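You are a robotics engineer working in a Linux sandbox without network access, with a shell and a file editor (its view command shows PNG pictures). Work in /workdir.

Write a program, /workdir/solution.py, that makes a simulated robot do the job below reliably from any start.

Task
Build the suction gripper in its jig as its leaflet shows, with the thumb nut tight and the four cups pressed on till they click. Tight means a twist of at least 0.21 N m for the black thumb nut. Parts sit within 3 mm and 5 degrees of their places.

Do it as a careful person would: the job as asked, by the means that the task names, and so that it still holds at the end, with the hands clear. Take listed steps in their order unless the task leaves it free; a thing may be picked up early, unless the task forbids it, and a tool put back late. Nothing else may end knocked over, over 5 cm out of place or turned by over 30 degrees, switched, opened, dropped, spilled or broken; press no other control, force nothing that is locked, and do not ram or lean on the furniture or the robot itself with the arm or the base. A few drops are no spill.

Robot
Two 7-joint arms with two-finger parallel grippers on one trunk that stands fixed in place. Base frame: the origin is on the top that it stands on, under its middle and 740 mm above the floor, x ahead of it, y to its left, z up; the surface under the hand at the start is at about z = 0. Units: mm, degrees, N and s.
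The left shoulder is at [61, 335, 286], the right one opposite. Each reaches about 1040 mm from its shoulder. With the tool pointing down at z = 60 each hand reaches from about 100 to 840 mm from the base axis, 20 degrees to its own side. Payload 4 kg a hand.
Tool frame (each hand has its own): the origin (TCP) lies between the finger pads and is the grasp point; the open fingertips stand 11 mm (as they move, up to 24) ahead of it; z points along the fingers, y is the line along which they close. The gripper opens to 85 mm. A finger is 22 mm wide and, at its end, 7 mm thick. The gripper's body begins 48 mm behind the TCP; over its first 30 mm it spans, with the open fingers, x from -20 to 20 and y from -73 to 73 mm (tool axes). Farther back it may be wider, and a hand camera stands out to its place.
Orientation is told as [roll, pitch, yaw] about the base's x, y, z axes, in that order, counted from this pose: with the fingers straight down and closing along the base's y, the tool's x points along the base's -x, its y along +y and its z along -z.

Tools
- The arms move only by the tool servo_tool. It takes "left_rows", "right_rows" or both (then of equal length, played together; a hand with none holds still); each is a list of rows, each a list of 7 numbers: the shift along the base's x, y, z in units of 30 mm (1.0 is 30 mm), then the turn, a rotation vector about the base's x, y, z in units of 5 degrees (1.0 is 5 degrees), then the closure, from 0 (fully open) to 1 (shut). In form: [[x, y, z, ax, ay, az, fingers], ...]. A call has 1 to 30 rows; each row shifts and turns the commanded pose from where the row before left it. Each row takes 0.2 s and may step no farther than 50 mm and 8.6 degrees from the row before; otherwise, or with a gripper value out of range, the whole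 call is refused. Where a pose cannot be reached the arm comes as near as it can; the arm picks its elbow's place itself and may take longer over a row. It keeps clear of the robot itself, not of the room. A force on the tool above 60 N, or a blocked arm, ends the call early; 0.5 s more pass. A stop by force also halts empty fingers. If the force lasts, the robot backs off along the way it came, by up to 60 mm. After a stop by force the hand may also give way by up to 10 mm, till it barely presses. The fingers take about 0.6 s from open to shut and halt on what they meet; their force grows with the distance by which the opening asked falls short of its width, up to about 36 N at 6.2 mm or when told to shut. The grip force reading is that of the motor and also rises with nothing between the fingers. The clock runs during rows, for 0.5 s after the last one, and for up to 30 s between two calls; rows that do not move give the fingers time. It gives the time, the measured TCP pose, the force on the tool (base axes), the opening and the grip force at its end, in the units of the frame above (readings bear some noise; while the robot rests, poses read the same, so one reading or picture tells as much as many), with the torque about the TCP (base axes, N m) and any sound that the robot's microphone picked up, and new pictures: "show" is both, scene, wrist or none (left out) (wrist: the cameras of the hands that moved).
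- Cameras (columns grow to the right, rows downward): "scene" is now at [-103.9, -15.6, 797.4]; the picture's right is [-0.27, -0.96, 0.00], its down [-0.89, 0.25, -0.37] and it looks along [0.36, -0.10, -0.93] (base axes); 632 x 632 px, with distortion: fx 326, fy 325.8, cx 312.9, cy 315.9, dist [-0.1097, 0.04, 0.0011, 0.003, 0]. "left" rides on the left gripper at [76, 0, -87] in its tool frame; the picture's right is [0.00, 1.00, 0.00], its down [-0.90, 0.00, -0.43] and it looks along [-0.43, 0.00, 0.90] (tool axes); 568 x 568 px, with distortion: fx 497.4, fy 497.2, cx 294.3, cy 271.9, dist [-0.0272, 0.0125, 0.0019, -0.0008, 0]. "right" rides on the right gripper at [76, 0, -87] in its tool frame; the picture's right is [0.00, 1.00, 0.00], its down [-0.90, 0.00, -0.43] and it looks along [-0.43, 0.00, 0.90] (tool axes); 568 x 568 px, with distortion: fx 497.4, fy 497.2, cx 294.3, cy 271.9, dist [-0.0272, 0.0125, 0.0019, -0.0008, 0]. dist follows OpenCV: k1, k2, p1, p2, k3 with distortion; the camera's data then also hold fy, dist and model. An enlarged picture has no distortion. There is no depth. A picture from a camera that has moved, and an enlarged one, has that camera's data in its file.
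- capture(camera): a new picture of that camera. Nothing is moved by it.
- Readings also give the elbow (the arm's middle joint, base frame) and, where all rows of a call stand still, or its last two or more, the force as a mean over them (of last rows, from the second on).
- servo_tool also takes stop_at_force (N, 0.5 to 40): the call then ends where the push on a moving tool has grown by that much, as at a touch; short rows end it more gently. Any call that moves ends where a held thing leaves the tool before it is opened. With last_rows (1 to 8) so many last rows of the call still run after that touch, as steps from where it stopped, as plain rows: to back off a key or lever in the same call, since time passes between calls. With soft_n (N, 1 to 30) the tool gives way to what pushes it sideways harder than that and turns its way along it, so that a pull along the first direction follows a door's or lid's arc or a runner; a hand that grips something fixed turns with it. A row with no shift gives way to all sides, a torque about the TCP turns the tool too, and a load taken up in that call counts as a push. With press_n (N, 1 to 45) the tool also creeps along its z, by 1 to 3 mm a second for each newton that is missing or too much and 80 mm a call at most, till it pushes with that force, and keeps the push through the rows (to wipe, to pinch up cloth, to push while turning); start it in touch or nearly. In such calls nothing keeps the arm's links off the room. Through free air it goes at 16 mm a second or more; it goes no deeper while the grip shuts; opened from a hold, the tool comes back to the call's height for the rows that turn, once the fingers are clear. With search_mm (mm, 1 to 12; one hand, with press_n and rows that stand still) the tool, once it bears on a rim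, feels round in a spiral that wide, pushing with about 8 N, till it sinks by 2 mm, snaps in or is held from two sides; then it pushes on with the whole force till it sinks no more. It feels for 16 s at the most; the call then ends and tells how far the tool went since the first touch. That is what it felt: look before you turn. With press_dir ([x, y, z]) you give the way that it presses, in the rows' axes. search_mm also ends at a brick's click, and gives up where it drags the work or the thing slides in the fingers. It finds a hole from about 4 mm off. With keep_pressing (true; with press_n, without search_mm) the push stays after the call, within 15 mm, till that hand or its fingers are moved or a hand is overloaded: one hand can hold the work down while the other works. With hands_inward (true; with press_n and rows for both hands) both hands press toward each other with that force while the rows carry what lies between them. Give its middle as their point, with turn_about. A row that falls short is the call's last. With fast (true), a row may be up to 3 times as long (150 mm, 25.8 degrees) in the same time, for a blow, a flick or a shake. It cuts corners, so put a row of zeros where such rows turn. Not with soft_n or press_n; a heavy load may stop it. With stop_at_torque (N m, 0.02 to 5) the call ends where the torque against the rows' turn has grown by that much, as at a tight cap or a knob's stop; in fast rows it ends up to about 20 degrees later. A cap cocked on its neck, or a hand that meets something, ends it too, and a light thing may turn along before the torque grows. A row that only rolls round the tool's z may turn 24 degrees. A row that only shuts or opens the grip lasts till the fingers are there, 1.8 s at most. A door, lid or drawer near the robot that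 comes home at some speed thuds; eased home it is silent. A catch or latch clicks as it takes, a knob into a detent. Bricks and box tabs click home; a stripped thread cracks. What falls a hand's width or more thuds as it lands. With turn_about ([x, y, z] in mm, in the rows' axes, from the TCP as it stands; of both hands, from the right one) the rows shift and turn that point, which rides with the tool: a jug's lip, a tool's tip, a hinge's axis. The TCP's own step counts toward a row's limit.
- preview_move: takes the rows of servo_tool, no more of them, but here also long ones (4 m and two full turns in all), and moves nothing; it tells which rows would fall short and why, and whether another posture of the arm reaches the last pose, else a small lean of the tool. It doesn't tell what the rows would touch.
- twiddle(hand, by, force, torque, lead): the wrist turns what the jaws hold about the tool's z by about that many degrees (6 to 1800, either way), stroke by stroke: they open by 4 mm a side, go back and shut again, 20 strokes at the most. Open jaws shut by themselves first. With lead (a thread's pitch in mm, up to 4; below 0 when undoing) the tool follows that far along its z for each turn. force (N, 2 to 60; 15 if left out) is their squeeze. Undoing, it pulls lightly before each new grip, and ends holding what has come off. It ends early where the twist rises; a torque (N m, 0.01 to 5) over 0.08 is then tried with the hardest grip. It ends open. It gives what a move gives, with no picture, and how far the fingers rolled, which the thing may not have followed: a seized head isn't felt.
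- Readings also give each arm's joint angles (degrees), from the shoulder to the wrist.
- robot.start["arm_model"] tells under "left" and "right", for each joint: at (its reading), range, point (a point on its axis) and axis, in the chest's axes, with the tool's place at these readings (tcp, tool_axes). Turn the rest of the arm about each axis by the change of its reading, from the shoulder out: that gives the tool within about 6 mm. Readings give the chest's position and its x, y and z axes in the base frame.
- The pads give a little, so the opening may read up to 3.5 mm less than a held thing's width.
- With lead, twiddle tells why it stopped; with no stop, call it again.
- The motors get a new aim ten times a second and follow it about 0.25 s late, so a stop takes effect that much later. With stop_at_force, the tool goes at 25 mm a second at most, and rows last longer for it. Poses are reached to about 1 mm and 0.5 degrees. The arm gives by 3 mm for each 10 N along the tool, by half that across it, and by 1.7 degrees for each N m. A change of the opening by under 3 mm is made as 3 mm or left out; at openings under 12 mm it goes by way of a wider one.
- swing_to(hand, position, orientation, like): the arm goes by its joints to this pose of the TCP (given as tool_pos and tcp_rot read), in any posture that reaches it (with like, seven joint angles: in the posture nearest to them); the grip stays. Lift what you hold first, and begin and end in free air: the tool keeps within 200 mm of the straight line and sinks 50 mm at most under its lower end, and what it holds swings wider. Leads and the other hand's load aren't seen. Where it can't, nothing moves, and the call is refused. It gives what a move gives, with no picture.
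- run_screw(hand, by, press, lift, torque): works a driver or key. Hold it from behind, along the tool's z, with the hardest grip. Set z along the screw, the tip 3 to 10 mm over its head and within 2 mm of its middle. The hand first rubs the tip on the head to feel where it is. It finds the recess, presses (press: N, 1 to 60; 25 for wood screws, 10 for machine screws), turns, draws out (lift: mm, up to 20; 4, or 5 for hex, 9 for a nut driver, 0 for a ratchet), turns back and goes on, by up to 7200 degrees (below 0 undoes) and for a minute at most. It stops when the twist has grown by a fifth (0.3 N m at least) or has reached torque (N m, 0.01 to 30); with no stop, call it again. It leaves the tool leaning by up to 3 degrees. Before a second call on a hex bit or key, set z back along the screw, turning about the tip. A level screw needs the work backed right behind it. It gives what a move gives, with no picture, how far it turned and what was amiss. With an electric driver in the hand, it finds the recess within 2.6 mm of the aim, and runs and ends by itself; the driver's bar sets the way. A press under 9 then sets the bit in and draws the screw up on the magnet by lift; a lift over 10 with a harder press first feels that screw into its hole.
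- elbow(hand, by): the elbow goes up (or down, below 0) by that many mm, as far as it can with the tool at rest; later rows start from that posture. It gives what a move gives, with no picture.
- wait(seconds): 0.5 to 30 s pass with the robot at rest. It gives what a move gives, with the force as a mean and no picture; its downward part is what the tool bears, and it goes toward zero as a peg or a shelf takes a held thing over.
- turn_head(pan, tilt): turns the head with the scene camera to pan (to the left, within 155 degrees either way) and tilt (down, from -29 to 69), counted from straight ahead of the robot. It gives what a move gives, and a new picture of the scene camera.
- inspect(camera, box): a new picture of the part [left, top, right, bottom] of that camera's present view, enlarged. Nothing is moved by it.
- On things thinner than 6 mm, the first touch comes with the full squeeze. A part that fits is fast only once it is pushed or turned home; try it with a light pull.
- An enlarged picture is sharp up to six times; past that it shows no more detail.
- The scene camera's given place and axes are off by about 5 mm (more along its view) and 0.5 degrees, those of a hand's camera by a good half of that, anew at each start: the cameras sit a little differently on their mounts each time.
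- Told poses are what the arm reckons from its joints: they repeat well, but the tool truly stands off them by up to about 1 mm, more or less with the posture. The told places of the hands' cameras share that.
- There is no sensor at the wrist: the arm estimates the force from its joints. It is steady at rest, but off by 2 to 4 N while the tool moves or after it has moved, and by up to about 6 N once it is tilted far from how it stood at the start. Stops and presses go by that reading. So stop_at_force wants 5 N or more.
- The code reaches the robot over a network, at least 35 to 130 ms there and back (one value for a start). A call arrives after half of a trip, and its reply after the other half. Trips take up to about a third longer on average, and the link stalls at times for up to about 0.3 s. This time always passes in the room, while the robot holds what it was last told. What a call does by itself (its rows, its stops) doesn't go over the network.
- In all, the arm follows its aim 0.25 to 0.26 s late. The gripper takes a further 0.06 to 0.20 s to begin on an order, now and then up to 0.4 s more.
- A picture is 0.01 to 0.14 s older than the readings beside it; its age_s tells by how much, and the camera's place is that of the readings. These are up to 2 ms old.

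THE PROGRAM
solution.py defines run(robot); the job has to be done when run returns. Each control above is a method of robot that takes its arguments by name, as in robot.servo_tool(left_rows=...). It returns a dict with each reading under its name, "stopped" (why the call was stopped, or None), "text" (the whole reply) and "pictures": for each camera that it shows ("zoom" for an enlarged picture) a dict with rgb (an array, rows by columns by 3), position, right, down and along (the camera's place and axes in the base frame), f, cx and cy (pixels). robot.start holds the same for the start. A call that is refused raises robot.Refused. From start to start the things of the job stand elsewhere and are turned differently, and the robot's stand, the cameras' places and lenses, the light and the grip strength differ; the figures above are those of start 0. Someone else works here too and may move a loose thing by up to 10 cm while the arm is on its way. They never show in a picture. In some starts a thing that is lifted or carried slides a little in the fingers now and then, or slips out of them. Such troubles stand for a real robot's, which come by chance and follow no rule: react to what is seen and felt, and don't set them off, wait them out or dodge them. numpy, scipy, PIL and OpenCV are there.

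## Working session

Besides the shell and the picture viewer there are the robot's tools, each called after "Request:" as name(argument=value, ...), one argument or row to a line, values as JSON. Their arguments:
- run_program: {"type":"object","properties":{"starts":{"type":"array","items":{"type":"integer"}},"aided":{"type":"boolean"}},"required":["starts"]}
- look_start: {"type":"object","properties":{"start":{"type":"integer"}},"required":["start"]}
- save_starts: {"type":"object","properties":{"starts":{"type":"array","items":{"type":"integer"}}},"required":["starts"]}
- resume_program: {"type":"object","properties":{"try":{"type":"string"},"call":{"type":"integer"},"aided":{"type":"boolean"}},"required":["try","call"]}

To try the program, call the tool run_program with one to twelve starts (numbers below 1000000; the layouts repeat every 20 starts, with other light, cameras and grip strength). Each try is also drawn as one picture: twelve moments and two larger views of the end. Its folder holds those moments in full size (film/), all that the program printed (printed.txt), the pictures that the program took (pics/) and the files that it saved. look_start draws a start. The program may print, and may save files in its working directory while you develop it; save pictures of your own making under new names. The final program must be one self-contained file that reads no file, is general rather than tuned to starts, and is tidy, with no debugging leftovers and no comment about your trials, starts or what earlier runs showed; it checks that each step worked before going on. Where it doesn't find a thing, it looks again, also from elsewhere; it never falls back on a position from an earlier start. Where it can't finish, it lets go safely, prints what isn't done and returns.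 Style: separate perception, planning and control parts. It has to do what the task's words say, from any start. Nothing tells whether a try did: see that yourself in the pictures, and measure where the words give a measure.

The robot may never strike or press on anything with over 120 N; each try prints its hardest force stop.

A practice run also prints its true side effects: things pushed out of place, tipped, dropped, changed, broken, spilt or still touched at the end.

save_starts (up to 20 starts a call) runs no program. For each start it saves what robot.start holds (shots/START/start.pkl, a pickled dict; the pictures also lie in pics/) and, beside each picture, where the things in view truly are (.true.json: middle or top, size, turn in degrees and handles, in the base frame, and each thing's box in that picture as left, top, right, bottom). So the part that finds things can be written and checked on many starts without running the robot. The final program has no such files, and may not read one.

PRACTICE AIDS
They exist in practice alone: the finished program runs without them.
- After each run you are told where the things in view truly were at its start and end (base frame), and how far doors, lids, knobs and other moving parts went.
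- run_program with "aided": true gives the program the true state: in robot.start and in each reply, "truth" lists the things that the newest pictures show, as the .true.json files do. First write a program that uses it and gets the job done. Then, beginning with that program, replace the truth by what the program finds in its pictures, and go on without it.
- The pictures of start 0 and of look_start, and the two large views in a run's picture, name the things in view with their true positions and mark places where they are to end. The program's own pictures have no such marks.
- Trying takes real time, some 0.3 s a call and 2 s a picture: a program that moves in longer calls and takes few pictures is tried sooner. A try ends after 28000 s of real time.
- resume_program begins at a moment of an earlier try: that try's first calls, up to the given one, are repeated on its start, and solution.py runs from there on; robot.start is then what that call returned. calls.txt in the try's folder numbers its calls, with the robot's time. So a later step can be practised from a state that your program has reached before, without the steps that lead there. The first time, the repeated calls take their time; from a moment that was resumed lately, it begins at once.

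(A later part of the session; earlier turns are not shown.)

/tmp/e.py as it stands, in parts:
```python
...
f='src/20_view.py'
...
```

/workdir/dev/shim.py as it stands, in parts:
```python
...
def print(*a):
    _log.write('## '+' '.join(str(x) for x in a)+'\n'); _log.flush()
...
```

```bash
cd /workdir; grep -n "DRAG thumb" runs/052_start0/log.txt | head -3; awk '/DRAG thumb/{c++} c==1' runs/052_start0/log.txt | cut -c1-260 | head -60; ls runs/052_start0/pics | tail -30
```

```text
451:## DRAG thumb nut [356.0, -136.0, 20.0] in jig [-35.0, -35.0, 20.0] tilt 27 right by [17.0, -17.0, 0.0]
501:## DRAG thumb nut [357.0, -137.0, 20.0] in jig [-36.0, -36.0, 20.0] tilt 27 left by [17.0, -17.0, 0.0]
552:## DRAG thumb nut [356.0, -136.0, 20.0] in jig [-35.0, -36.0, 20.0] tilt 26 right by [17.0, -17.0, 0.0]
## DRAG thumb nut [356.0, -136.0, 20.0] in jig [-35.0, -35.0, 20.0] tilt 27 right by [17.0, -17.0, 0.0]
325 t630 servo_t n4 d[-36.3, 35.2, 25.3] l  p[320.5, -100.8, 189.9] r[0.1, 0.0, 58.7] F[-1.3, -0.1, -0.6] w85.1 g0 j[-1, 85, 0, 63, 62] e642
326 t634 servo_t n20 d[9.4, 680.7, 180.9] l  p[329.2, 579.9, 370.8] r[-0.1, 0.1, 89.6] F[-0.7, 1.1, 0.7] w85.1 g0 j[53, 88, -7, 86, 142] e701
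327 t637 swing_t l {'like': [0, 87, 0, 86, 133]} p[330.1, 579.9, 370.7] r[0.1, 0.2, 90.2] F[-1.3, 2.1, -0.8] w85.1 g0 j[4, 87, -1, 86, 134] e703
328 t641 servo_t n15 d[-9.0, 479.5, -181.0] r  p[320.5, -100.2, 189.7] r[0.0, 0.2, -13.7] F[0.5, 0.5, -0.2] w85.1 g0 j[-38, 113, 14, 53, 110] e687
329 t647 servo_t n29 d[35.6, -39.0, -44.0] r  p[355.8, -138.0, 146.8] r[-0.2, -0.1, 150.0] F[0.8, 1.9, 0.5] w50.6 g0 j[7, 118, -4, 44, -59] e684
330 t647 inspect right
## AGAIN thumb nut s0.77 moved[0.7, -1.4, 0.0] TRUE d[-0.7, 1.4, -0.3] tilt 26
331 t649 servo_t n3 d[0.0, 0.0, 0.0] r  p[355.8, -138.0, 146.8] r[-0.2, -0.1, 150.0] F[0.8, 1.9, 0.5] w0.0 g28 j[7, 118, -4, 44, -59] e684
332 t651 servo_t n8 d[0.9, -1.8, -78.3] r  p[356.2, -140.5, 68.2] r[-0.2, -0.2, 150.0] F[-1.5, 1.5, 1.3] w0.0 g29 j[5, 123, -6, 28, -56] e655
333 t654 servo_t n14 d[0.0, 0.0, -24.0] r {'stop_at_force': 7.0} p[356.8, -139.5, 56.1] r[0.2, 0.1, 150.0] F[-0.7, 1.9, 1.0] w0.0 g29 j[6, 123, -6, 26, -57] e648 T[-0.34, -0.02, 0.14] STOP=stopped in row 10 (right hand): the force on the tool changed by as muc
334 t654 servo_t n2 d[0.0, 0.0, -2.5] r  p[356.9, -139.5, 55.9] r[0.0, 0.1, 150.0] F[-1.1, 2.6, 5.0] w0.0 g26 j[6, 124, -6, 26, -56] e648
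335 t657 servo_t n10 d[17.0, -17.0, 0.0] r {'stop_at_force': 15.0} p[373.4, -156.7, 53.2] r[0.2, 0.1, 150.0] F[-1.0, 2.1, -0.4] w0.0 g28 j[5, 122, -6, 26, -53] e645
336 t659 servo_t n7 d[0.0, 0.0, 69.6] r  p[373.4, -157.0, 122.8] r[0.2, 0.1, 150.0] F[-0.1, -0.2, -1.7] w0.0 g29 j[7, 119, -4, 40, -55] e675
## thumb nut: the fingers can't get round the thumb nut, so it was drawn aside
337 t660 servo_t n3 d[0.0, 0.0, -0.4] r  p[373.3, -157.1, 122.6] r[0.2, 0.1, 150.0] F[0.0, -0.2, -1.7] w0.0 g29 j[7, 119, -4, 40, -55] e675
338 t662 servo_t n5 d[-53.1, 57.1, 67.2] r  p[320.4, -100.2, 189.2] r[0.1, 0.1, 166.6] F[0.3, 1.6, 0.5] w0.0 g28 j[2, 115, 0, 52, -54] e694
339 t662 inspect right
## PLACE clamp disc 1 s0.90 d[-0.4, 0.2, -0.2] tilt 0.3  TRUE d[-0.7, 0.6, 0.5] tilt 180
340 t663 servo_t n3 d[0.1, -0.1, 0.2] r  p[320.3, -100.0, 190.2] r[0.1, 0.1, 167.1] F[-1.1, 0.5, 0.7] w0.0 g28 j[1, 114, 0, 52, -54] e694
341 t667 servo_t n16 d[9.4, -479.5, 180.8] r  p[330.0, -580.5, 370.1] r[0.1, 0.2, -90.0] F[0.1, 3.0, 0.5] w0.0 g29 j[9, 87, -1, 86, 135] e703
342 t668 turn_he 
343 t668 inspect scene
344 t668 inspect scene
345 t673 servo_t n15 d[-9.3, 479.5, -180.7] r  p[321.4, -100.1, 189.6] r[-0.1, 0.3, -13.8] F[-0.2, 1.0, -0.8] w0.0 g29 j[-32, 113, 11, 53, 113] e689
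346 t674 servo_t n1 d[0.0, 0.0, 0.0] r  p[321.4, -100.2, 189.6] r[-0.1, 0.3, -13.8] F[-0.2, 0.9, -0.8] w85.1 g0 j[-32, 113, 11, 53, 113] e689
347 t676 swing_t r {'like': [-28, 116, 7, 51, 87]} p[325.1, -109.7, 197.2] r[2.0, 0.6, -45.9] F[0.7, 2.0, -0.4] w85.1 g0 j[-26, 115, 7, 51, 88] e696
348 t678 swing_t r {'like': [-24, 118, 2, 49, 61]} p[329.0, -118.4, 202.5] r[2.6, 4.0, -79.0] F[0.7, 2.2, 0.6] w85.1 g0 j[-24, 117, 3, 49, 61] e699
349 t680 swing_t r {'like': [-20, 120, -2, 47, 34]} p[332.3, -127.7, 204.8] r[0.2, 7.2, -112.2] F[-0.6, 0.7, 1.0] w85.1 g0 j[-19, 119, -2, 46, 34] e702
350 t682 swing_t r {'like': [-16, 122, -6, 44, 8]} p[335.7, -137.4, 203.4] r[-5.8, 7.6, -145.9] F[-0.3, 1.1, 0.6] w85.1 g0 j[-14, 121, -6, 45, 9] e703
351 t684 swing_t r {'like': [-12, 123, -10, 42, -18]} p[339.7, -147.2, 197.0] r[-11.2, 3.3, -179.4] F[0.8, 1.2, -0.6] w85.1 g0 j[-9, 123, -11, 42, -17] e703
352 t686 swing_t r {'like': [-8, 125, -15, 40, -44]} p[342.8, -156.8, 187.4] r[-12.3, -4.2, 147.5] F[0.8, 1.3, 1.4] w85.1 g0 j[-5, 125, -15, 40, -44] e703
353 t688 swing_t r {'like': [-4, 127, -19, 38, -71]} p[345.9, -166.2, 174.5] r[-8.1, -11.5, 114.3] F[0.0, 2.6, -0.8] w85.1 g0 j[0, 127, -20, 39, -70] e701
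354 t690 swing_t r {'like': [0, 128, -23, 36, -97]} p[349.8, -175.8, 159.7] r[0.0, -15.0, 79.9] F[0.7, 0.8, 0.0] w85.1 g0 j[2, 128, -24, 36, -96] e698
355 t690 inspect right
## GUESS thumb nut at [357.0, -137.0, 15.0] [(357, -140, 22, 0.87), (358, -141, 22, 0.86), (359, -140, 45, 0.85), (359, -137, 180, 0.82)] TRUE ([356.0, -136.0, 20.0], 26) cpu2
356 t693 servo_t n1 d[0.0, 0.0, 0.0] r  p[349.9, -175.7, 159.9] r[0.0, -15.0, 80.0] F[0.7, 0.8, 0.0] w85.1 g0 j[2, 128, -24, 36, -96] e698
357 t695 swing_t r {'like': [1, 125, -16, 40, -75]} p[352.6, -163.0, 186.7] r[-8.8, -9.4, 114.5] F[0.1, 0.6, -0.6] w85.1 g0 j[-3, 125, -15, 40, -76] e702
358 t697 swing_t r {'like': [1, 121, -8, 44, -54]} p[354.9, -150.1, 187.9] r[-8.0, -1.8, 147.4] F[0.5, 2.1, 1.2] w85.1 g0 j[-3, 120, -8, 44, -54] e700
359 t699 swing_t r {'like': [0, 116, 0, 47, -33]} p[356.9, -137.6, 165.1] r[0.1, -0.1, -179.8] F[0.5, 0.3, 0.6] w85.1 g0 j[-2, 116, 1, 48, -33] e688
360 t699 inspect right
361 t700 servo_t n1 d[0.0, 0.0, 0.0] r  p[356.8, -137.5, 165.3] r[0.1, -0.1, -179.9] F[0.3, 0.4, 0.8] w85.1 g0 j[-1, 116, 1, 47, -33] e688
362 t702 swing_t r {'like': [-1, 118, 5, 46, -9]} p[350.0, -135.2, 180.9] r[3.1, 3.6, -147.6] F[-1.4, -0.6, -0.6] w85.1 g0 j[-4, 118, 6, 46, -9] e696
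363 t704 swing_t r {'like': [-1, 121, 10, 44, 16]} p[343.0, -132.1, 190.7] r[8.6, 3.0, -115.9] F[-0.2, 1.4, -0.4] w85.1 g0 j[-3, 121, 10, 44, 16] e700
364 t706 swing_t r {'like': [-1, 123, 14, 42, 41]} p[335.1, -128.9, 189.2] r[11.4, -2.8, -84.6] F[-0.1, 0.7, 1.6] w85.1 g0 j[-2, 123, 15, 42, 41] e702
365 t708 swing_t r {'like': [0, 125, 19, 40, 66]} p[327.4, -126.4, 177.6] r[8.4, -10.6, -52.9] F[0.0, 0.2, 0.4] w85.1 g0 j[-3, 125, 19, 40, 65] e700
366 t710 swing_t r {'like': [0, 126, 23, 38, 90]} p[320.1, -124.4, 159.7] r[0.0, -15.1, -19.7] F[-1.2, 1.1, 0.1] w85.1 g0 j[0, 127, 24, 38, 91] e696
367 t710 inspect right
## LOCATED thumb nut s0.71 [356.8, -136.8, 20.2] tilt 27 bottom 9.4 TRUE d[-0.8, 0.8, -0.2] tilt 26 cpu7
## SURVEY [(' cup', 185, -182, 0.87), (' cup', 210, -77, 0.86), (' cup', 436, -250, 0.79), (' cup', 372, -408, 0.76), (' nut', 357, -137, 0.71)] 
823_scene.json
823_scene.png
824_zoom.json
824_zoom.png
825_zoom.json
825_zoom.png
835_zoom.json
835_zoom.png
840_zoom.json
840_zoom.png
846_zoom.json
846_zoom.png
852_zoom.json
852_zoom.png
862_zoom.json
862_zoom.png
865_scene.json
865_scene.png
866_zoom.json
866_zoom.png
867_zoom.json
867_zoom.png
877_zoom.json
877_zoom.png
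882_zoom.json
882_zoom.png
889_zoom.json
889_zoom.png
898_zoom.json
898_zoom.png
```

```bash
cd /workdir; python3 -c "
from PIL import Image
import glob
fs=['330_zoom','355_zoom','360_zoom','367_zoom','877_zoom','898_zoom']
ims=[Image.open('runs/052_start0/pics/%s.png'%f).convert('RGB').resize((600,600)) for f in fs]
W=Image.new('RGB',(1800,1200))
for i,im in enumerate(ims): W.paste(im,(i%3*600,i//3*600))
W.save('/tmp/a.png')"; grep -n "NUT =" -B2 -A10 src/10_shapes.py
```

```text
222-SHORT_ARM = Kind("short black arm", arm_shape(63.0, 50.0, False), "dark", 12.0, 0.5, 3.0)
223-DISC = Kind("clamp disc", disc_shape(), "pale", 16.0, 0.5)
224:NUT = Kind("thumb nut", nut_shape(), "dark", 14.0, 0.6)
225-CUP = Kind("suction cup", cup_shape(), "red", 16.0, 0.55)
226-BARS = (LONG_ARM, SHORT_ARM)
227-
228-
229-@dataclass(eq=False)
230-class Thing:
231-    kind: Kind
232-    pose: np.ndarray
233-    score: float = 0.0
234-Traceback (most recent call last):
  File "<string>", line 5, in <module>
    ims=[Image.open('runs/052_start0/pics/%s.png'%f).convert('RGB').resize((600,600)) for f in fs]
         ~~~~~~~~~~^^^^^^^^^^^^^^^^^^^^^^^^^^^^^^^^^
    fp = builtins.open(filename, "rb")
FileNotFoundError: [Errno 2] No such file or directory: 'runs/052_start0/pics/330_zoom.png'
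```

View /tmp/a.png

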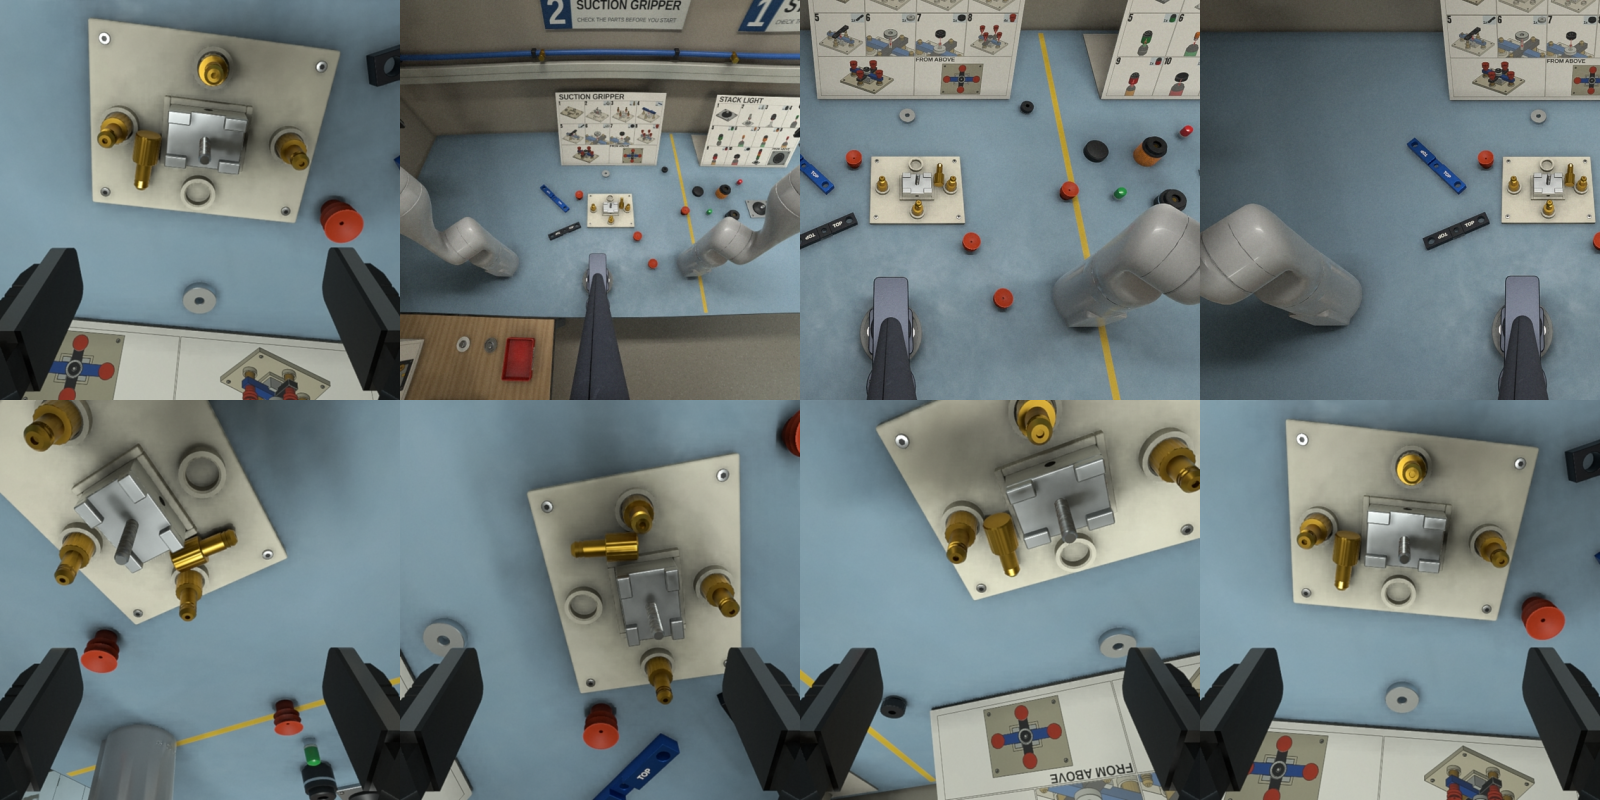

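```bash
cd /workdir; ls runs/052_start0/pics | grep png | tr '\n' ' ' | cut -c1-2500; python3 -c "
from PIL import Image
import glob
fs=[f for f in sorted(glob.glob('runs/052_start0/pics/*_zoom.png'))]
n=[int(f.split('/')[-1][:3]) for f in fs]
pick=[min(zip(n,fs),key=lambda t:abs(t[0]-k))[1] for k in (330,355,360,367,877,898)]
print(pick)
ims=[Image.open(f).convert('RGB').resize((560,560)) for f in pick]
W=Image.new('RGB',(1680,1120))
for i,im in enumerate(ims): W.paste(im,(i%3*560,i//3*560))
W.save('/tmp/a.png')"
```

```text
000_left.png 000_right.png 000_scene.png 007_scene.png 008_zoom.png 009_zoom.png 013_zoom.png 015_zoom.png 018_zoom.png 020_zoom.png 028_zoom.png 031_zoom.png 033_zoom.png 036_zoom.png 039_zoom.png 041_zoom.png 047_zoom.png 050_zoom.png 052_zoom.png 058_zoom.png 061_zoom.png 063_zoom.png 069_zoom.png 072_zoom.png 074_zoom.png 082_zoom.png 089_zoom.png 091_zoom.png 097_zoom.png 099_zoom.png 101_zoom.png 108_zoom.png 110_zoom.png 113_zoom.png 115_zoom.png 117_zoom.png 120_zoom.png 125_zoom.png 127_zoom.png 130_zoom.png 137_zoom.png 139_zoom.png 141_zoom.png 147_zoom.png 155_zoom.png 159_scene.png 160_zoom.png 161_zoom.png 172_zoom.png 178_zoom.png 184_zoom.png 191_zoom.png 193_zoom.png 199_zoom.png 201_zoom.png 203_zoom.png 209_zoom.png 211_zoom.png 213_zoom.png 215_zoom.png 217_zoom.png 219_zoom.png 225_zoom.png 227_zoom.png 229_zoom.png 236_zoom.png 238_zoom.png 240_zoom.png 245_zoom.png 247_zoom.png 249_zoom.png 255_zoom.png 257_zoom.png 259_zoom.png 264_zoom.png 273_zoom.png 277_scene.png 278_zoom.png 279_zoom.png 282_zoom.png 287_zoom.png 292_zoom.png 303_zoom.png 305_zoom.png 310_zoom.png 312_zoom.png 314_zoom.png 319_zoom.png 322_zoom.png 324_zoom.png 329_zoom.png 336_zoom.png 341_scene.png 342_zoom.png 343_zoom.png 353_zoom.png 359_zoom.png 365_zoom.png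 372_zoom.png 381_zoom.png 384_scene.png 385_zoom.png 386_zoom.png 397_zoom.png 402_zoom.png 410_zoom.png 418_zoom.png 428_zoom.png 432_scene.png 433_zoom.png 434_zoom.png 444_zoom.png 449_zoom.png 455_zoom.png 462_zoom.png 471_zoom.png 474_scene.png 475_zoom.png 476_zoom.png 487_zoom.png 492_zoom.png 499_zoom.png 504_zoom.png 513_zoom.png 517_scene.png 518_zoom.png 519_zoom.png 529_zoom.png 534_zoom.png 541_zoom.png 550_zoom.png 559_zoom.png 563_scene.png 564_zoom.png 565_zoom.png 575_zoom.png 580_zoom.png 586_zoom.png 594_zoom.png 603_zoom.png 607_scene.png 608_zoom.png 609_zoom.png 619_zoom.png 624_zoom.png 631_zoom.png 640_zoom.png 649_zoom.png 653_scene.png 654_zoom.png 655_zoom.png 665_zoom.png 670_zoom.png 676_zoom.png 683_zoom.png 692_zoom.png 695_scene.png 696_zoom.png 697_zoom.png 708_zoom.png 713_zoom.png 720_zoom.png 728_zoom.png 730_zoom.png 735_zoom.png 739_scene.png 740_zoom.png 741_zoom.png 751_zoom.png 756_zoom.png 763_zoom.png 772_zoom.png 781_zoom.png 784_scene.png 785_zoom.png 786_zoom.png 796_zoom.png 801_zoom.png 807_zoom.png 809_zoom.png 818_zoom.png 823_scene.png 824_zoom.png 825_zoom.png 835_zoom.png 840_zoom.png 846_zoom.png 852_zoom.png 862_zoom.png 865_scene.png 866_zoom.png
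['runs/052_start0/pics/329_zoom.png', 'runs/052_start0/pics/353_zoom.png', 'runs/052_start0/pics/359_zoom.png', 'runs/052_start0/pics/365_zoom.png', 'runs/052_start0/pics/877_zoom.png', 'runs/052_start0/pics/898_zoom.png']
```

View /tmp/a.png

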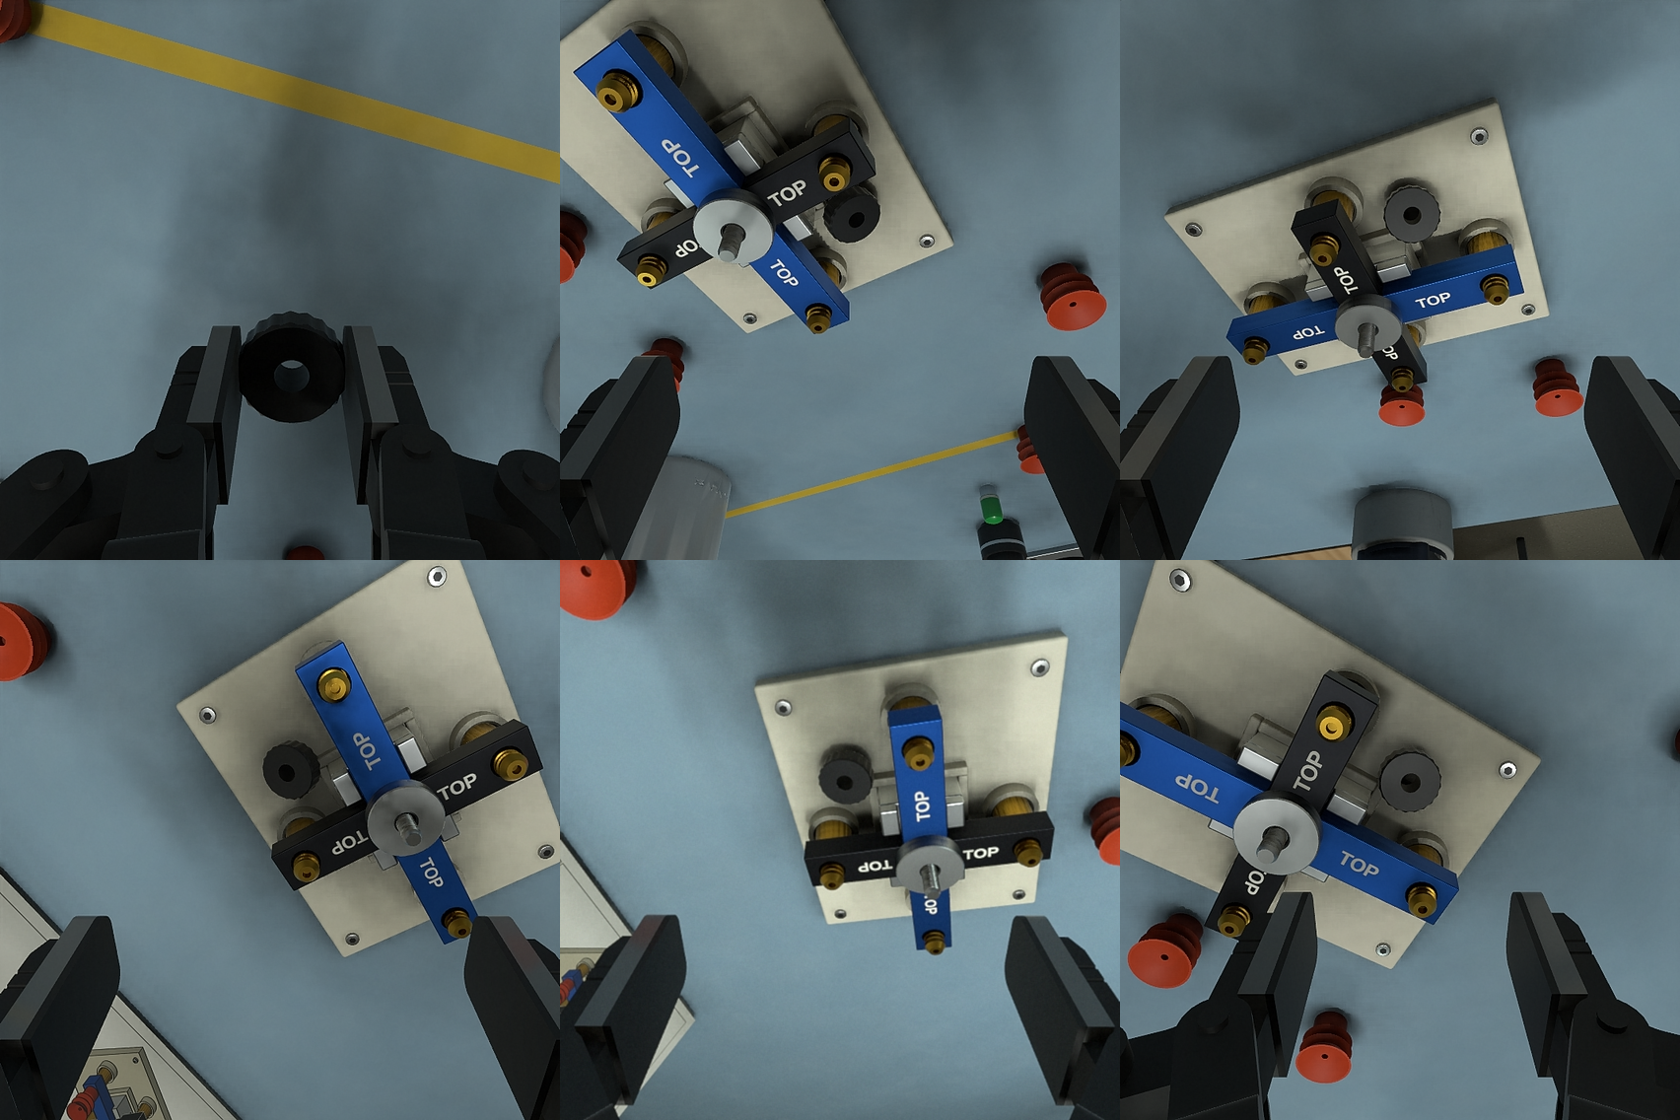

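```bash
cd /workdir; awk '/## DRAG thumb/{c++; print} c>=1 && (/stop_at_force/ || /d\[0.0, 0.0, -2.5\]/ || /AGAIN/)' runs/052_start0/log.txt | cut -c1-200 | sed 's/ j\[.*e[0-9][0-9][0-9]//' | head -70
```

```text
## DRAG thumb nut [356.0, -136.0, 20.0] in jig [-35.0, -35.0, 20.0] tilt 27 right by [17.0, -17.0, 0.0]
## AGAIN thumb nut s0.77 moved[0.7, -1.4, 0.0] TRUE d[-0.7, 1.4, -0.3] tilt 26
333 t654 servo_t n14 d[0.0, 0.0, -24.0] r {'stop_at_force': 7.0} p[356.8, -139.5, 56.1] r[0.2, 0.1, 150.0] F[-0.7, 1.9, 1.0] w0.0 g29 T[-0.34, -0.02, 0.14] STOP=stopped in 
334 t654 servo_t n2 d[0.0, 0.0, -2.5] r  p[356.9, -139.5, 55.9] r[0.0, 0.1, 150.0] F[-1.1, 2.6, 5.0] w0.0 g26
335 t657 servo_t n10 d[17.0, -17.0, 0.0] r {'stop_at_force': 15.0} p[373.4, -156.7, 53.2] r[0.2, 0.1, 150.0] F[-1.0, 2.1, -0.4] w0.0 g28
## DRAG thumb nut [357.0, -137.0, 20.0] in jig [-36.0, -36.0, 20.0] tilt 27 left by [17.0, -17.0, 0.0]
## AGAIN thumb nut s0.81 moved[-0.7, 0.0, 0.0] TRUE d[-0.1, 0.8, -0.2] tilt 26
378 t749 servo_t n14 d[0.0, 0.0, -24.0] l {'stop_at_force': 7.0} p[357.0, -141.0, 54.7] r[-0.1, -0.2, 149.9] F[-1.9, 0.4, 2.0] w0.0 g26 T[-0.18, -0.15, -0.03] STOP=stopped in
379 t750 servo_t n2 d[0.0, 0.0, -2.5] l  p[357.0, -141.2, 54.7] r[0.0, 0.0, 149.9] F[-2.2, 1.7, 5.7] w0.0 g26
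380 t753 servo_t n10 d[17.0, -17.0, 0.0] l {'stop_at_force': 15.0} p[373.2, -157.7, 52.2] r[0.0, -0.1, 149.9] F[-0.7, 1.0, -0.3] w0.0 g29
## DRAG thumb nut [356.0, -136.0, 20.0] in jig [-35.0, -36.0, 20.0] tilt 26 right by [17.0, -17.0, 0.0]
## AGAIN thumb nut s0.83 moved[0.6, -0.6, 0.0] TRUE d[-0.8, 0.7, -0.1] tilt 26
420 t836 servo_t n14 d[0.0, 0.0, -24.0] r {'stop_at_force': 7.0} p[358.2, -139.9, 55.2] r[-0.2, -0.1, -29.9] F[-0.9, 0.5, 1.4] w0.0 g26 T[-0.09, -0.01, 0.15] STOP=stopped 
421 t838 servo_t n2 d[0.0, 0.0, -2.5] r  p[358.1, -139.9, 55.2] r[-0.1, -0.1, -30.0] F[-0.3, -0.4, 5.5] w0.0 g26
422 t840 servo_t n10 d[17.0, -17.0, 0.0] r {'stop_at_force': 15.0} p[375.0, -157.6, 51.8] r[-0.2, -0.1, -29.9] F[1.9, 1.1, 1.9] w0.0 g29
## DRAG thumb nut [357.0, -137.0, 20.0] in jig [-36.0, -37.0, 20.0] tilt 27 right by [12.0, -21.0, 0.0]
## AGAIN thumb nut s0.72 moved[0.0, 0.1, 0.0] TRUE d[-1.0, 0.6, -0.3] tilt 26
461 t918 servo_t n14 d[0.0, 0.0, -24.0] r {'stop_at_force': 7.0} p[355.1, -141.9, 55.8] r[-0.1, 0.0, -60.0] F[-0.3, 1.2, 1.4] w0.0 g28 T[-0.18, 0.13, 0.0] STOP=stopped in ro
462 t919 servo_t n2 d[0.0, 0.0, -2.5] r  p[355.1, -141.9, 55.7] r[-0.1, 0.0, -60.0] F[-1.0, 0.5, 5.8] w0.0 g29
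463 t922 servo_t n10 d[12.0, -20.8, 0.0] r {'stop_at_force': 15.0} p[366.5, -162.9, 53.0] r[0.3, -0.2, -59.9] F[-0.6, 0.6, 0.4] w0.0 g29
## DRAG thumb nut [357.0, -137.0, 19.0] in jig [-37.0, -36.0, 19.0] tilt 11 left by [17.0, -17.0, 0.0]
## AGAIN thumb nut s0.74 moved[-0.4, 0.3, 0.0] TRUE d[-0.5, 0.1, -0.8] tilt 9
506 t1030 servo_t n14 d[0.0, 0.0, -24.0] l {'stop_at_force': 7.0} p[352.6, -142.5, 50.5] r[0.0, -0.2, 119.9] F[-1.8, -0.1, 0.4] w0.0 g29 T[0.11, -0.04, -0.13] STOP=stopped in
507 t1031 servo_t n2 d[0.0, 0.0, -2.5] l  p[352.6, -142.5, 50.5] r[0.1, 0.0, 119.9] F[-2.7, 0.2, 3.7] w0.0 g29
508 t1034 servo_t n9 d[17.0, -17.0, 0.0] l {'stop_at_force': 15.0} p[370.4, -158.3, 47.8] r[0.0, -0.2, 119.9] F[-0.7, 0.7, 0.4] w0.0 g29
## DRAG thumb nut [357.0, -137.0, 18.0] in jig [-37.0, -36.0, 18.0] tilt 10 right by [12.0, -21.0, 0.0]
## AGAIN thumb nut s0.76 moved[1.1, -0.5, 0.0] TRUE d[-0.8, -0.1, -0.1] tilt 9
549 t1143 servo_t n14 d[0.0, 0.0, -24.0] r {'stop_at_force': 7.0} p[355.6, -147.4, 50.3] r[0.1, 0.0, 120.1] F[0.4, 0.3, 2.1] w0.0 g29 T[-0.23, -0.01, 0.02] STOP=stopped i
550 t1144 servo_t n2 d[0.0, 0.0, -2.5] r  p[355.3, -147.9, 49.8] r[0.3, -0.1, 120.1] F[-1.2, -1.8, 6.8] w0.0 g26
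551 t1147 servo_t n10 d[12.0, -20.8, 0.0] r {'stop_at_force': 15.0} p[367.9, -167.9, 47.3] r[0.1, -0.1, 120.0] F[1.1, 1.0, 1.2] w0.0 g29
## DRAG thumb nut [357.0, -138.0, 18.0] in jig [-37.0, -36.0, 18.0] tilt 11 left by [12.0, -21.0, 0.0]
## AGAIN thumb nut s0.72 moved[-0.9, 0.4, 0.0] TRUE d[0.1, -0.4, -0.3] tilt 9
594 t1260 servo_t n14 d[0.0, 0.0, -24.0] l {'stop_at_force': 7.0} p[350.4, -145.3, 50.4] r[0.2, -0.1, 90.1] F[-0.5, 0.1, 1.1] w0.0 g29 T[0.05, 0.18, -0.18] STOP=stopped in 
595 t1261 servo_t n2 d[0.0, 0.0, -2.5] l  p[350.9, -145.1, 50.4] r[0.2, 0.1, 90.0] F[-2.1, 0.0, 3.4] w0.0 g29
596 t1263 servo_t n10 d[12.0, -20.8, 0.0] l {'stop_at_force': 15.0} p[362.7, -165.4, 47.5] r[0.2, 0.0, 90.1] F[-1.0, 0.4, 0.0] w0.0 g28
## DRAG thumb nut [355.0, -138.0, 18.0] in jig [-37.0, -34.0, 18.0] tilt 11 right by [12.0, -21.0, 0.0]
## AGAIN thumb nut s0.72 moved[0.8, -0.1, 0.0] TRUE d[-0.7, 0.6, -0.4] tilt 10
636 t1366 servo_t n14 d[0.0, 0.0, -24.0] r {'stop_at_force': 7.0} p[350.7, -143.5, 51.0] r[0.0, 0.1, -89.9] F[1.0, 1.8, 1.0] w0.0 g24 T[-0.18, 0.27, -0.02] STOP=stopped in
637 t1367 servo_t n2 d[0.0, 0.0, -2.5] r  p[350.8, -143.2, 50.9] r[0.1, 0.2, -89.9] F[0.0, 0.4, 5.5] w0.0 g24
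638 t1370 servo_t n10 d[12.0, -20.8, 0.0] r {'stop_at_force': 15.0} p[361.5, -164.8, 47.9] r[0.0, 0.1, -89.9] F[0.7, 0.5, 1.4] w0.0 g25
## AGAIN thumb nut s0.55 moved[0.0, -0.1, 0.0] TRUE d[-0.1, -0.1, -0.8] tilt 10
## AGAIN thumb nut GONE TRUE d[-0.1, -0.1, -0.8] tilt 10
## DRAG thumb nut [355.0, -139.0, 19.0] in jig [-38.0, -35.0, 19.0] tilt 9 left by [17.0, -17.0, 0.0]
## AGAIN thumb nut s0.77 moved[-0.5, 0.4, 0.0] TRUE d[0.4, -0.6, -0.6] tilt 10
723 t1568 servo_t n14 d[0.0, 0.0, -24.0] l {'stop_at_force': 7.0} p[353.2, -140.5, 49.2] r[0.2, 0.0, 30.2] F[-1.3, -0.8, 0.7] w0.0 g29 T[0.3, 0.01, -0.19] STOP=stopped in r
724 t1568 servo_t n2 d[0.0, 0.0, -2.5] l  p[353.2, -140.6, 49.1] r[0.1, 0.0, 30.2] F[-1.7, 0.3, 3.6] w0.0 g28
725 t1571 servo_t n10 d[17.0, -17.0, 0.0] l {'stop_at_force': 15.0} p[369.9, -157.0, 46.3] r[0.1, 0.0, 30.1] F[-0.3, 0.0, 0.0] w0.0 g29
## DRAG thumb nut [354.0, -139.0, 18.0] in jig [-38.0, -34.0, 18.0] tilt 11 left by [23.0, -6.0, 0.0]
## AGAIN thumb nut s0.60 moved[0.1, -0.5, 0.0] TRUE d[0.5, 0.4, -0.3] tilt 10
760 t1655 servo_t n14 d[0.0, 0.0, -24.0] l {'stop_at_force': 7.0} p[358.5, -131.9, 50.7] r[-0.3, 0.1, -179.9] F[0.4, 0.2, 1.0] w0.0 g25 T[0.0, 0.2, -0.07] STOP=stopped in 
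761 t1656 servo_t n2 d[0.0, 0.0, -2.5] l  p[359.1, -132.9, 50.5] r[-0.2, 0.1, -179.9] F[0.6, 0.9, 2.8] w0.0 g26
762 t1659 servo_t n10 d[23.2, -6.2, 0.0] l {'stop_at_force': 15.0} p[382.4, -139.0, 47.5] r[-0.3, 0.1, -179.9] F[-1.2, -0.8, 0.3] w0.0 g24
## DRAG thumb nut [355.0, -140.0, 18.0] in jig [-39.0, -35.0, 18.0] tilt 10 right by [12.0, -21.0, 0.0]
## AGAIN thumb nut s0.68 moved[0.5, -0.3, 0.0] TRUE d[-0.6, 0.1, -0.5] tilt 10
802 t1762 servo_t n14 d[0.0, 0.0, -24.0] r {'stop_at_force': 7.0} p[352.8, -149.4, 48.6] r[0.1, -0.2, 180.0] F[1.2, 0.9, -0.7] w0.0 g29 T[-0.13, 0.49, 0.07] STOP=stopped in
803 t1763 servo_t n2 d[0.0, 0.0, -2.5] r  p[352.8, -149.5, 48.6] r[0.1, -0.1, 180.0] F[0.5, 0.3, 4.1] w0.0 g29
804 t1766 servo_t n10 d[12.0, -20.8, 0.0] r {'stop_at_force': 15.0} p[364.9, -170.1, 45.7] r[0.0, 0.2, -180.0] F[2.4, 1.5, 0.3] w0.0 g28
## DRAG thumb nut [356.0, -140.0, 19.0] in jig [-39.0, -36.0, 19.0] tilt 10 left by [17.0, -17.0, 0.0]
## AGAIN thumb nut s0.65 moved[-0.6, -0.2, 0.0] TRUE d[0.6, 0.8, -1.1] tilt 9
847 t1871 servo_t n14 d[0.0, 0.0, -24.0] l {'stop_at_force': 7.0} p[353.0, -141.6, 49.4] r[0.1, 0.0, -150.0] F[0.0, -1.1, 0.1] w0.0 g29 T[0.22, 0.14, 0.04] STOP=stopped in
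848 t1872 servo_t n2 d[0.0, 0.0, -2.5] l  p[353.0, -141.6, 49.4] r[0.1, -0.1, -150.0] F[-0.7, 0.1, 3.2] w0.0 g29
849 t1874 servo_t n9 d[17.0, -17.0, 0.0] l {'stop_at_force': 15.0} p[369.6, -158.9, 46.1] r[0.1, 0.0, -150.0] F[-0.2, -0.8, -0.3] w0.0 g29
```

```bash
cd /workdir; for s in 3 9 12; do awk '/## DRAG/{c=1; print} /drawn aside/{c=0} c>=1 && (/stop_at_force/ || /d\[0.0, 0.0, -2.5\]/ || /AGAIN/)' runs/052_start$s/log.txt | cut -c1-180 | sed 's/ j\[.*e[0-9][0-9][0-9]//' ; done | head -70; grep -n "def finger_reach" -A12 src/*.py; grep -n "DRAG_STROKE =" src/*.py
```

```text
## DRAG clamp disc [352.0, -0.0, 15.0] in jig [49.0, -31.0, 15.0] tilt 2 left by [21.0, 12.0, 0.0]
## AGAIN clamp disc s0.79 moved[-1.2, -0.0, 0.0] TRUE d[-0.1, -0.7, -0.0] tilt 0
310 t646 servo_t n14 d[0.0, 0.0, -24.0] l {'stop_at_force': 7.0} p[355.7, 7.2, 42.9] r[0.2, 0.0, -179.8] F[-0.7, 1.0, 0.4] w0.0 g20 T[-0.13, -0.21, -0.0
311 t647 servo_t n2 d[0.0, 0.0, -2.5] l  p[355.8, 7.1, 42.9] r[0.2, 0.0, -179.8] F[-1.4, 1.7, 4.3] w0.0 g20
312 t649 servo_t n9 d[20.8, 12.0, 0.0] l {'stop_at_force': 15.0} p[377.3, 18.1, 43.1] r[0.0, 0.1, -179.9] F[-2.0, -0.8, 5.7] w0.0 g16
## DRAG thumb nut [362.0, -83.0, 17.0] in jig [-33.0, -41.0, 17.0] tilt 1 right by [17.0, -17.0, 0.0]
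## AGAIN thumb nut s0.69 moved[1.0, 0.1, 0.0] TRUE d[-1.2, -0.4, 0.0] tilt 0
412 t877 servo_t n14 d[0.0, 0.0, -24.0] r {'stop_at_force': 7.0} p[370.2, -89.3, 47.7] r[0.1, 0.0, -59.9] F[-0.8, 1.2, 1.1] w0.0 g16 T[-0.23, -0.23, 0.
413 t878 servo_t n2 d[0.0, 0.0, -2.5] r  p[370.2, -89.3, 47.7] r[0.2, 0.0, -60.0] F[-1.7, 0.4, 5.6] w0.0 g15
414 t881 servo_t n10 d[17.0, -17.0, 0.0] r {'stop_at_force': 15.0} p[387.3, -105.4, 47.7] r[0.2, 0.1, -59.9] F[-3.0, 3.2, 4.9] w0.0 g16
## DRAG suction cup [284.0, -82.0, 25.0] in jig [-33.0, 37.0, 25.0] tilt 1 right by [-17.0, -17.0, 0.0]
## AGAIN suction cup s0.89 moved[1.0, 0.3, 0.0] TRUE d[-1.8, -1.0, -0.4] tilt 0
546 t1418 servo_t n14 d[0.0, 0.0, -24.0] r {'stop_at_force': 7.0} p[277.3, -89.7, 61.5] r[0.3, -0.3, -119.9] F[0.2, -0.1, 1.0] w0.0 g15 T[-0.09, -0.04, -
547 t1419 servo_t n2 d[0.0, 0.0, -2.5] r  p[277.6, -89.0, 59.9] r[0.3, -0.2, -119.9] F[0.2, -0.1, 3.3] w0.0 g15
548 t1422 servo_t n10 d[-17.0, -17.0, 0.0] r {'stop_at_force': 15.0} p[259.7, -107.1, 58.9] r[0.3, -0.3, -119.9] F[1.5, 0.6, 1.9] w0.0 g18
## DRAG suction cup [285.0, -89.0, 25.0] in jig [-39.0, 36.0, 25.0] tilt 0 right by [-12.0, -21.0, 0.0]
## AGAIN suction cup s0.89 moved[1.0, 0.2, 0.0] TRUE d[-1.3, -0.6, -0.4] tilt 0
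732 t1784 servo_t n14 d[0.0, 0.0, -24.0] r {'stop_at_force': 7.0} p[275.8, -105.8, 62.9] r[0.3, -0.1, -180.0] F[1.9, -2.0, 1.7] w0.0 g20 T[0.08, 0.2, -0
733 t1785 servo_t n2 d[0.0, 0.0, -2.5] r  p[276.5, -105.4, 61.6] r[0.2, 0.0, -180.0] F[2.5, -2.1, 3.4] w0.0 g19
734 t1787 servo_t n9 d[-12.0, -20.8, 0.0] r {'stop_at_force': 15.0} p[263.9, -125.9, 60.2] r[0.2, -0.1, -180.0] F[3.0, 0.1, -1.5] w0.0 g19
## DRAG suction cup [286.0, -88.0, 25.0] in jig [-38.0, 35.0, 25.0] tilt 1 left by [-21.0, -12.0, 0.0]
## AGAIN suction cup s0.83 moved[-1.0, -0.1, 0.0] TRUE d[-0.1, -0.8, -0.3] tilt 0
774 t1895 servo_t n14 d[0.0, 0.0, -24.0] l {'stop_at_force': 7.0} p[267.3, -98.6, 61.8] r[-0.1, 0.0, 60.1] F[-1.1, 2.5, -0.1] w0.0 g15 T[-0.32, -0.18, -
775 t1896 servo_t n2 d[0.0, 0.0, -2.5] l  p[267.0, -98.3, 60.5] r[-0.1, 0.1, 60.1] F[-1.7, 1.0, 1.9] w0.0 g15
776 t1899 servo_t n10 d[-20.8, -12.0, 0.0] l {'stop_at_force': 15.0} p[247.0, -109.7, 59.4] r[-0.1, 0.1, 60.1] F[1.5, 1.6, -0.6] w0.0 g20
## DRAG clamp disc [305.0, 51.0, 15.0] in jig [50.0, -34.0, 15.0] tilt 2 left by [24.0, 0.0, 0.0]
## AGAIN clamp disc s0.82 moved[-1.2, -0.5, 0.0] TRUE d[-0.2, -0.4, -0.5] tilt 0
274 t543 servo_t n14 d[0.0, 0.0, -24.0] l {'stop_at_force': 7.0} p[311.0, 45.1, 42.9] r[0.1, 0.0, -179.7] F[-0.8, 1.1, 1.0] w0.0 g23 T[0.0, -0.36, 0.03
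275 t544 servo_t n2 d[0.0, 0.0, -2.5] l  p[311.0, 45.1, 42.9] r[0.1, 0.0, -179.7] F[-1.5, 1.9, 5.4] w0.0 g21
276 t547 servo_t n10 d[24.0, 0.0, 0.0] l {'stop_at_force': 15.0} p[336.1, 45.5, 43.0] r[0.2, 0.1, -179.6] F[-1.2, -1.0, 4.7] w0.0 g21
## DRAG suction cup [235.0, -35.0, 25.0] in jig [-37.0, 36.0, 25.0] tilt 1 left by [-17.0, -17.0, 0.0]
## AGAIN suction cup s0.87 moved[-0.9, -0.1, 0.0] TRUE d[0.0, -0.5, -0.4] tilt 0
604 t1386 servo_t n14 d[0.0, 0.0, -24.0] l {'stop_at_force': 7.0} p[226.5, -42.4, 62.1] r[0.0, 0.0, 120.0] F[-1.4, -1.4, 0.0] w0.0 g21 T[0.54, -0.41, 
605 t1387 servo_t n2 d[0.0, 0.0, -2.5] l  p[226.4, -42.7, 60.7] r[0.0, 0.1, 120.0] F[-1.4, -1.6, 2.3] w0.0 g21
606 t1389 servo_t n9 d[-17.0, -17.0, 0.0] l {'stop_at_force': 15.0} p[209.9, -59.1, 59.5] r[0.0, 0.0, 120.0] F[0.5, -0.9, 0.7] w0.0 g25
## DRAG suction cup [281.0, -64.0, 25.0] in jig [36.0, 39.0, 25.0] tilt 1 left by [-17.0, 17.0, 0.0]
## AGAIN suction cup s0.84 moved[-0.0, -0.1, 0.0] TRUE d[-0.4, -0.1, -0.2] tilt 0
640 t1388 servo_t n14 d[0.0, 0.0, -24.0] l {'stop_at_force': 7.0} p[274.5, -57.2, 61.1] r[-0.2, 0.0, 29.9] F[-1.6, 0.5, 2.5] w0.0 g23 T[-0.18, -0.05, -
641 t1389 servo_t n2 d[0.0, 0.0, -2.5] l  p[274.3, -57.0, 59.8] r[-0.2, 0.0, 29.9] F[-1.2, 0.5, 4.3] w0.0 g23
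642 t1392 servo_t n10 d[-17.0, 17.0, 0.0] l {'stop_at_force': 15.0} p[257.5, -40.3, 58.8] r[0.0, -0.3, 30.0] F[-0.7, 1.4, 1.2] w0.0 g26
## DRAG suction cup [284.0, -68.0, 25.0] in jig [32.0, 36.0, 25.0] tilt 1 right by [-17.0, 17.0, 0.0]
## AGAIN suction cup s0.82 moved[-0.5, 0.2, 0.0] TRUE d[-0.5, -0.7, 0.0] tilt 0
833 t1763 servo_t n14 d[0.0, 0.0, -24.0] r {'stop_at_force': 7.0} p[268.9, -52.5, 62.3] r[-0.2, -0.2, -59.9] F[1.8, 0.5, 1.8] w0.0 g23 T[-0.04, 0.36, 0
834 t1764 servo_t n2 d[0.0, 0.0, -2.5] r  p[269.0, -52.4, 60.8] r[-0.1, -0.1, -59.9] F[2.0, 1.7, 3.7] w0.0 g23
835 t1766 servo_t n9 d[-17.0, 17.0, 0.0] r {'stop_at_force': 15.0} p[251.9, -36.3, 59.5] r[-0.1, -0.2, -59.9] F[2.3, 0.9, 0.0] w0.0 g25
## DRAG suction cup [283.0, -68.0, 26.0] in jig [32.0, 37.0, 26.0] tilt 1 left by [-17.0, 17.0, 0.0]
## AGAIN suction cup s0.84 moved[0.5, 0.3, 0.0] TRUE d[-0.6, -0.0, -0.8] tilt 0
876 t1872 servo_t n14 d[0.0, 0.0, -24.0] l {'stop_at_force': 7.0} p[270.0, -53.9, 62.1] r[-0.2, -0.1, 119.9] F[0.5, -0.5, 0.7] w0.0 g23 T[-0.2, 0.35, 
877 t1873 servo_t n2 d[0.0, 0.0, -2.5] l  p[269.6, -53.5, 60.7] r[-0.1, -0.1, 119.8] F[-0.3, -0.6, 2.3] w0.0 g23
878 t1876 servo_t n9 d[-17.0, 17.0, 0.0] l {'stop_at_force': 15.0} p[252.8, -36.8, 59.8] r[-0.2, -0.1, 119.9] F[0.0, -0.3, 1.0] w0.0 g27
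src/10_shapes.py:179:def finger_reach(width):
src/10_shapes.py-180-    """How far the fingertips stand ahead of the TCP at this opening."""
src/10_shapes.py-181-    return 24.3 - 57 * (1 - math.sqrt(1 - ((width / 2 - 5.5) / 57) ** 2))
src/10_shapes.py-182-
src/10_shapes.py-183-
src/10_shapes.py-184-def hand_boxes(width):
src/10_shapes.py-185-    """The fingers, the gripper's body and the camera, as boxes in the tool's frame."""
src/10_shapes.py-186-    tip, pad = finger_reach(width), width / 2
src/10_shapes.py-187-    boxes = [((-20, -50, -80), (20, 50, -48)), ((-46, -46, -360), (46, 46, -75)),
src/10_shapes.py-188-             ((40, -46, -125), (100, 46, -70))]
src/10_shapes.py-189-    for side in (-1, 1):
src/10_shapes.py-190-        boxes += [((-11, side * pad, tip - 7), (11, side * (pad + 7), tip)),
src/10_shapes.py-191-                  ((-11, side * pad, tip - 38), (11, side * (pad + 13), tip - 7)),
src/30_plan.py:99:DRAG_STROKE = 24.0      # a part that rolls under the fingertips mustn't roll past their end
```

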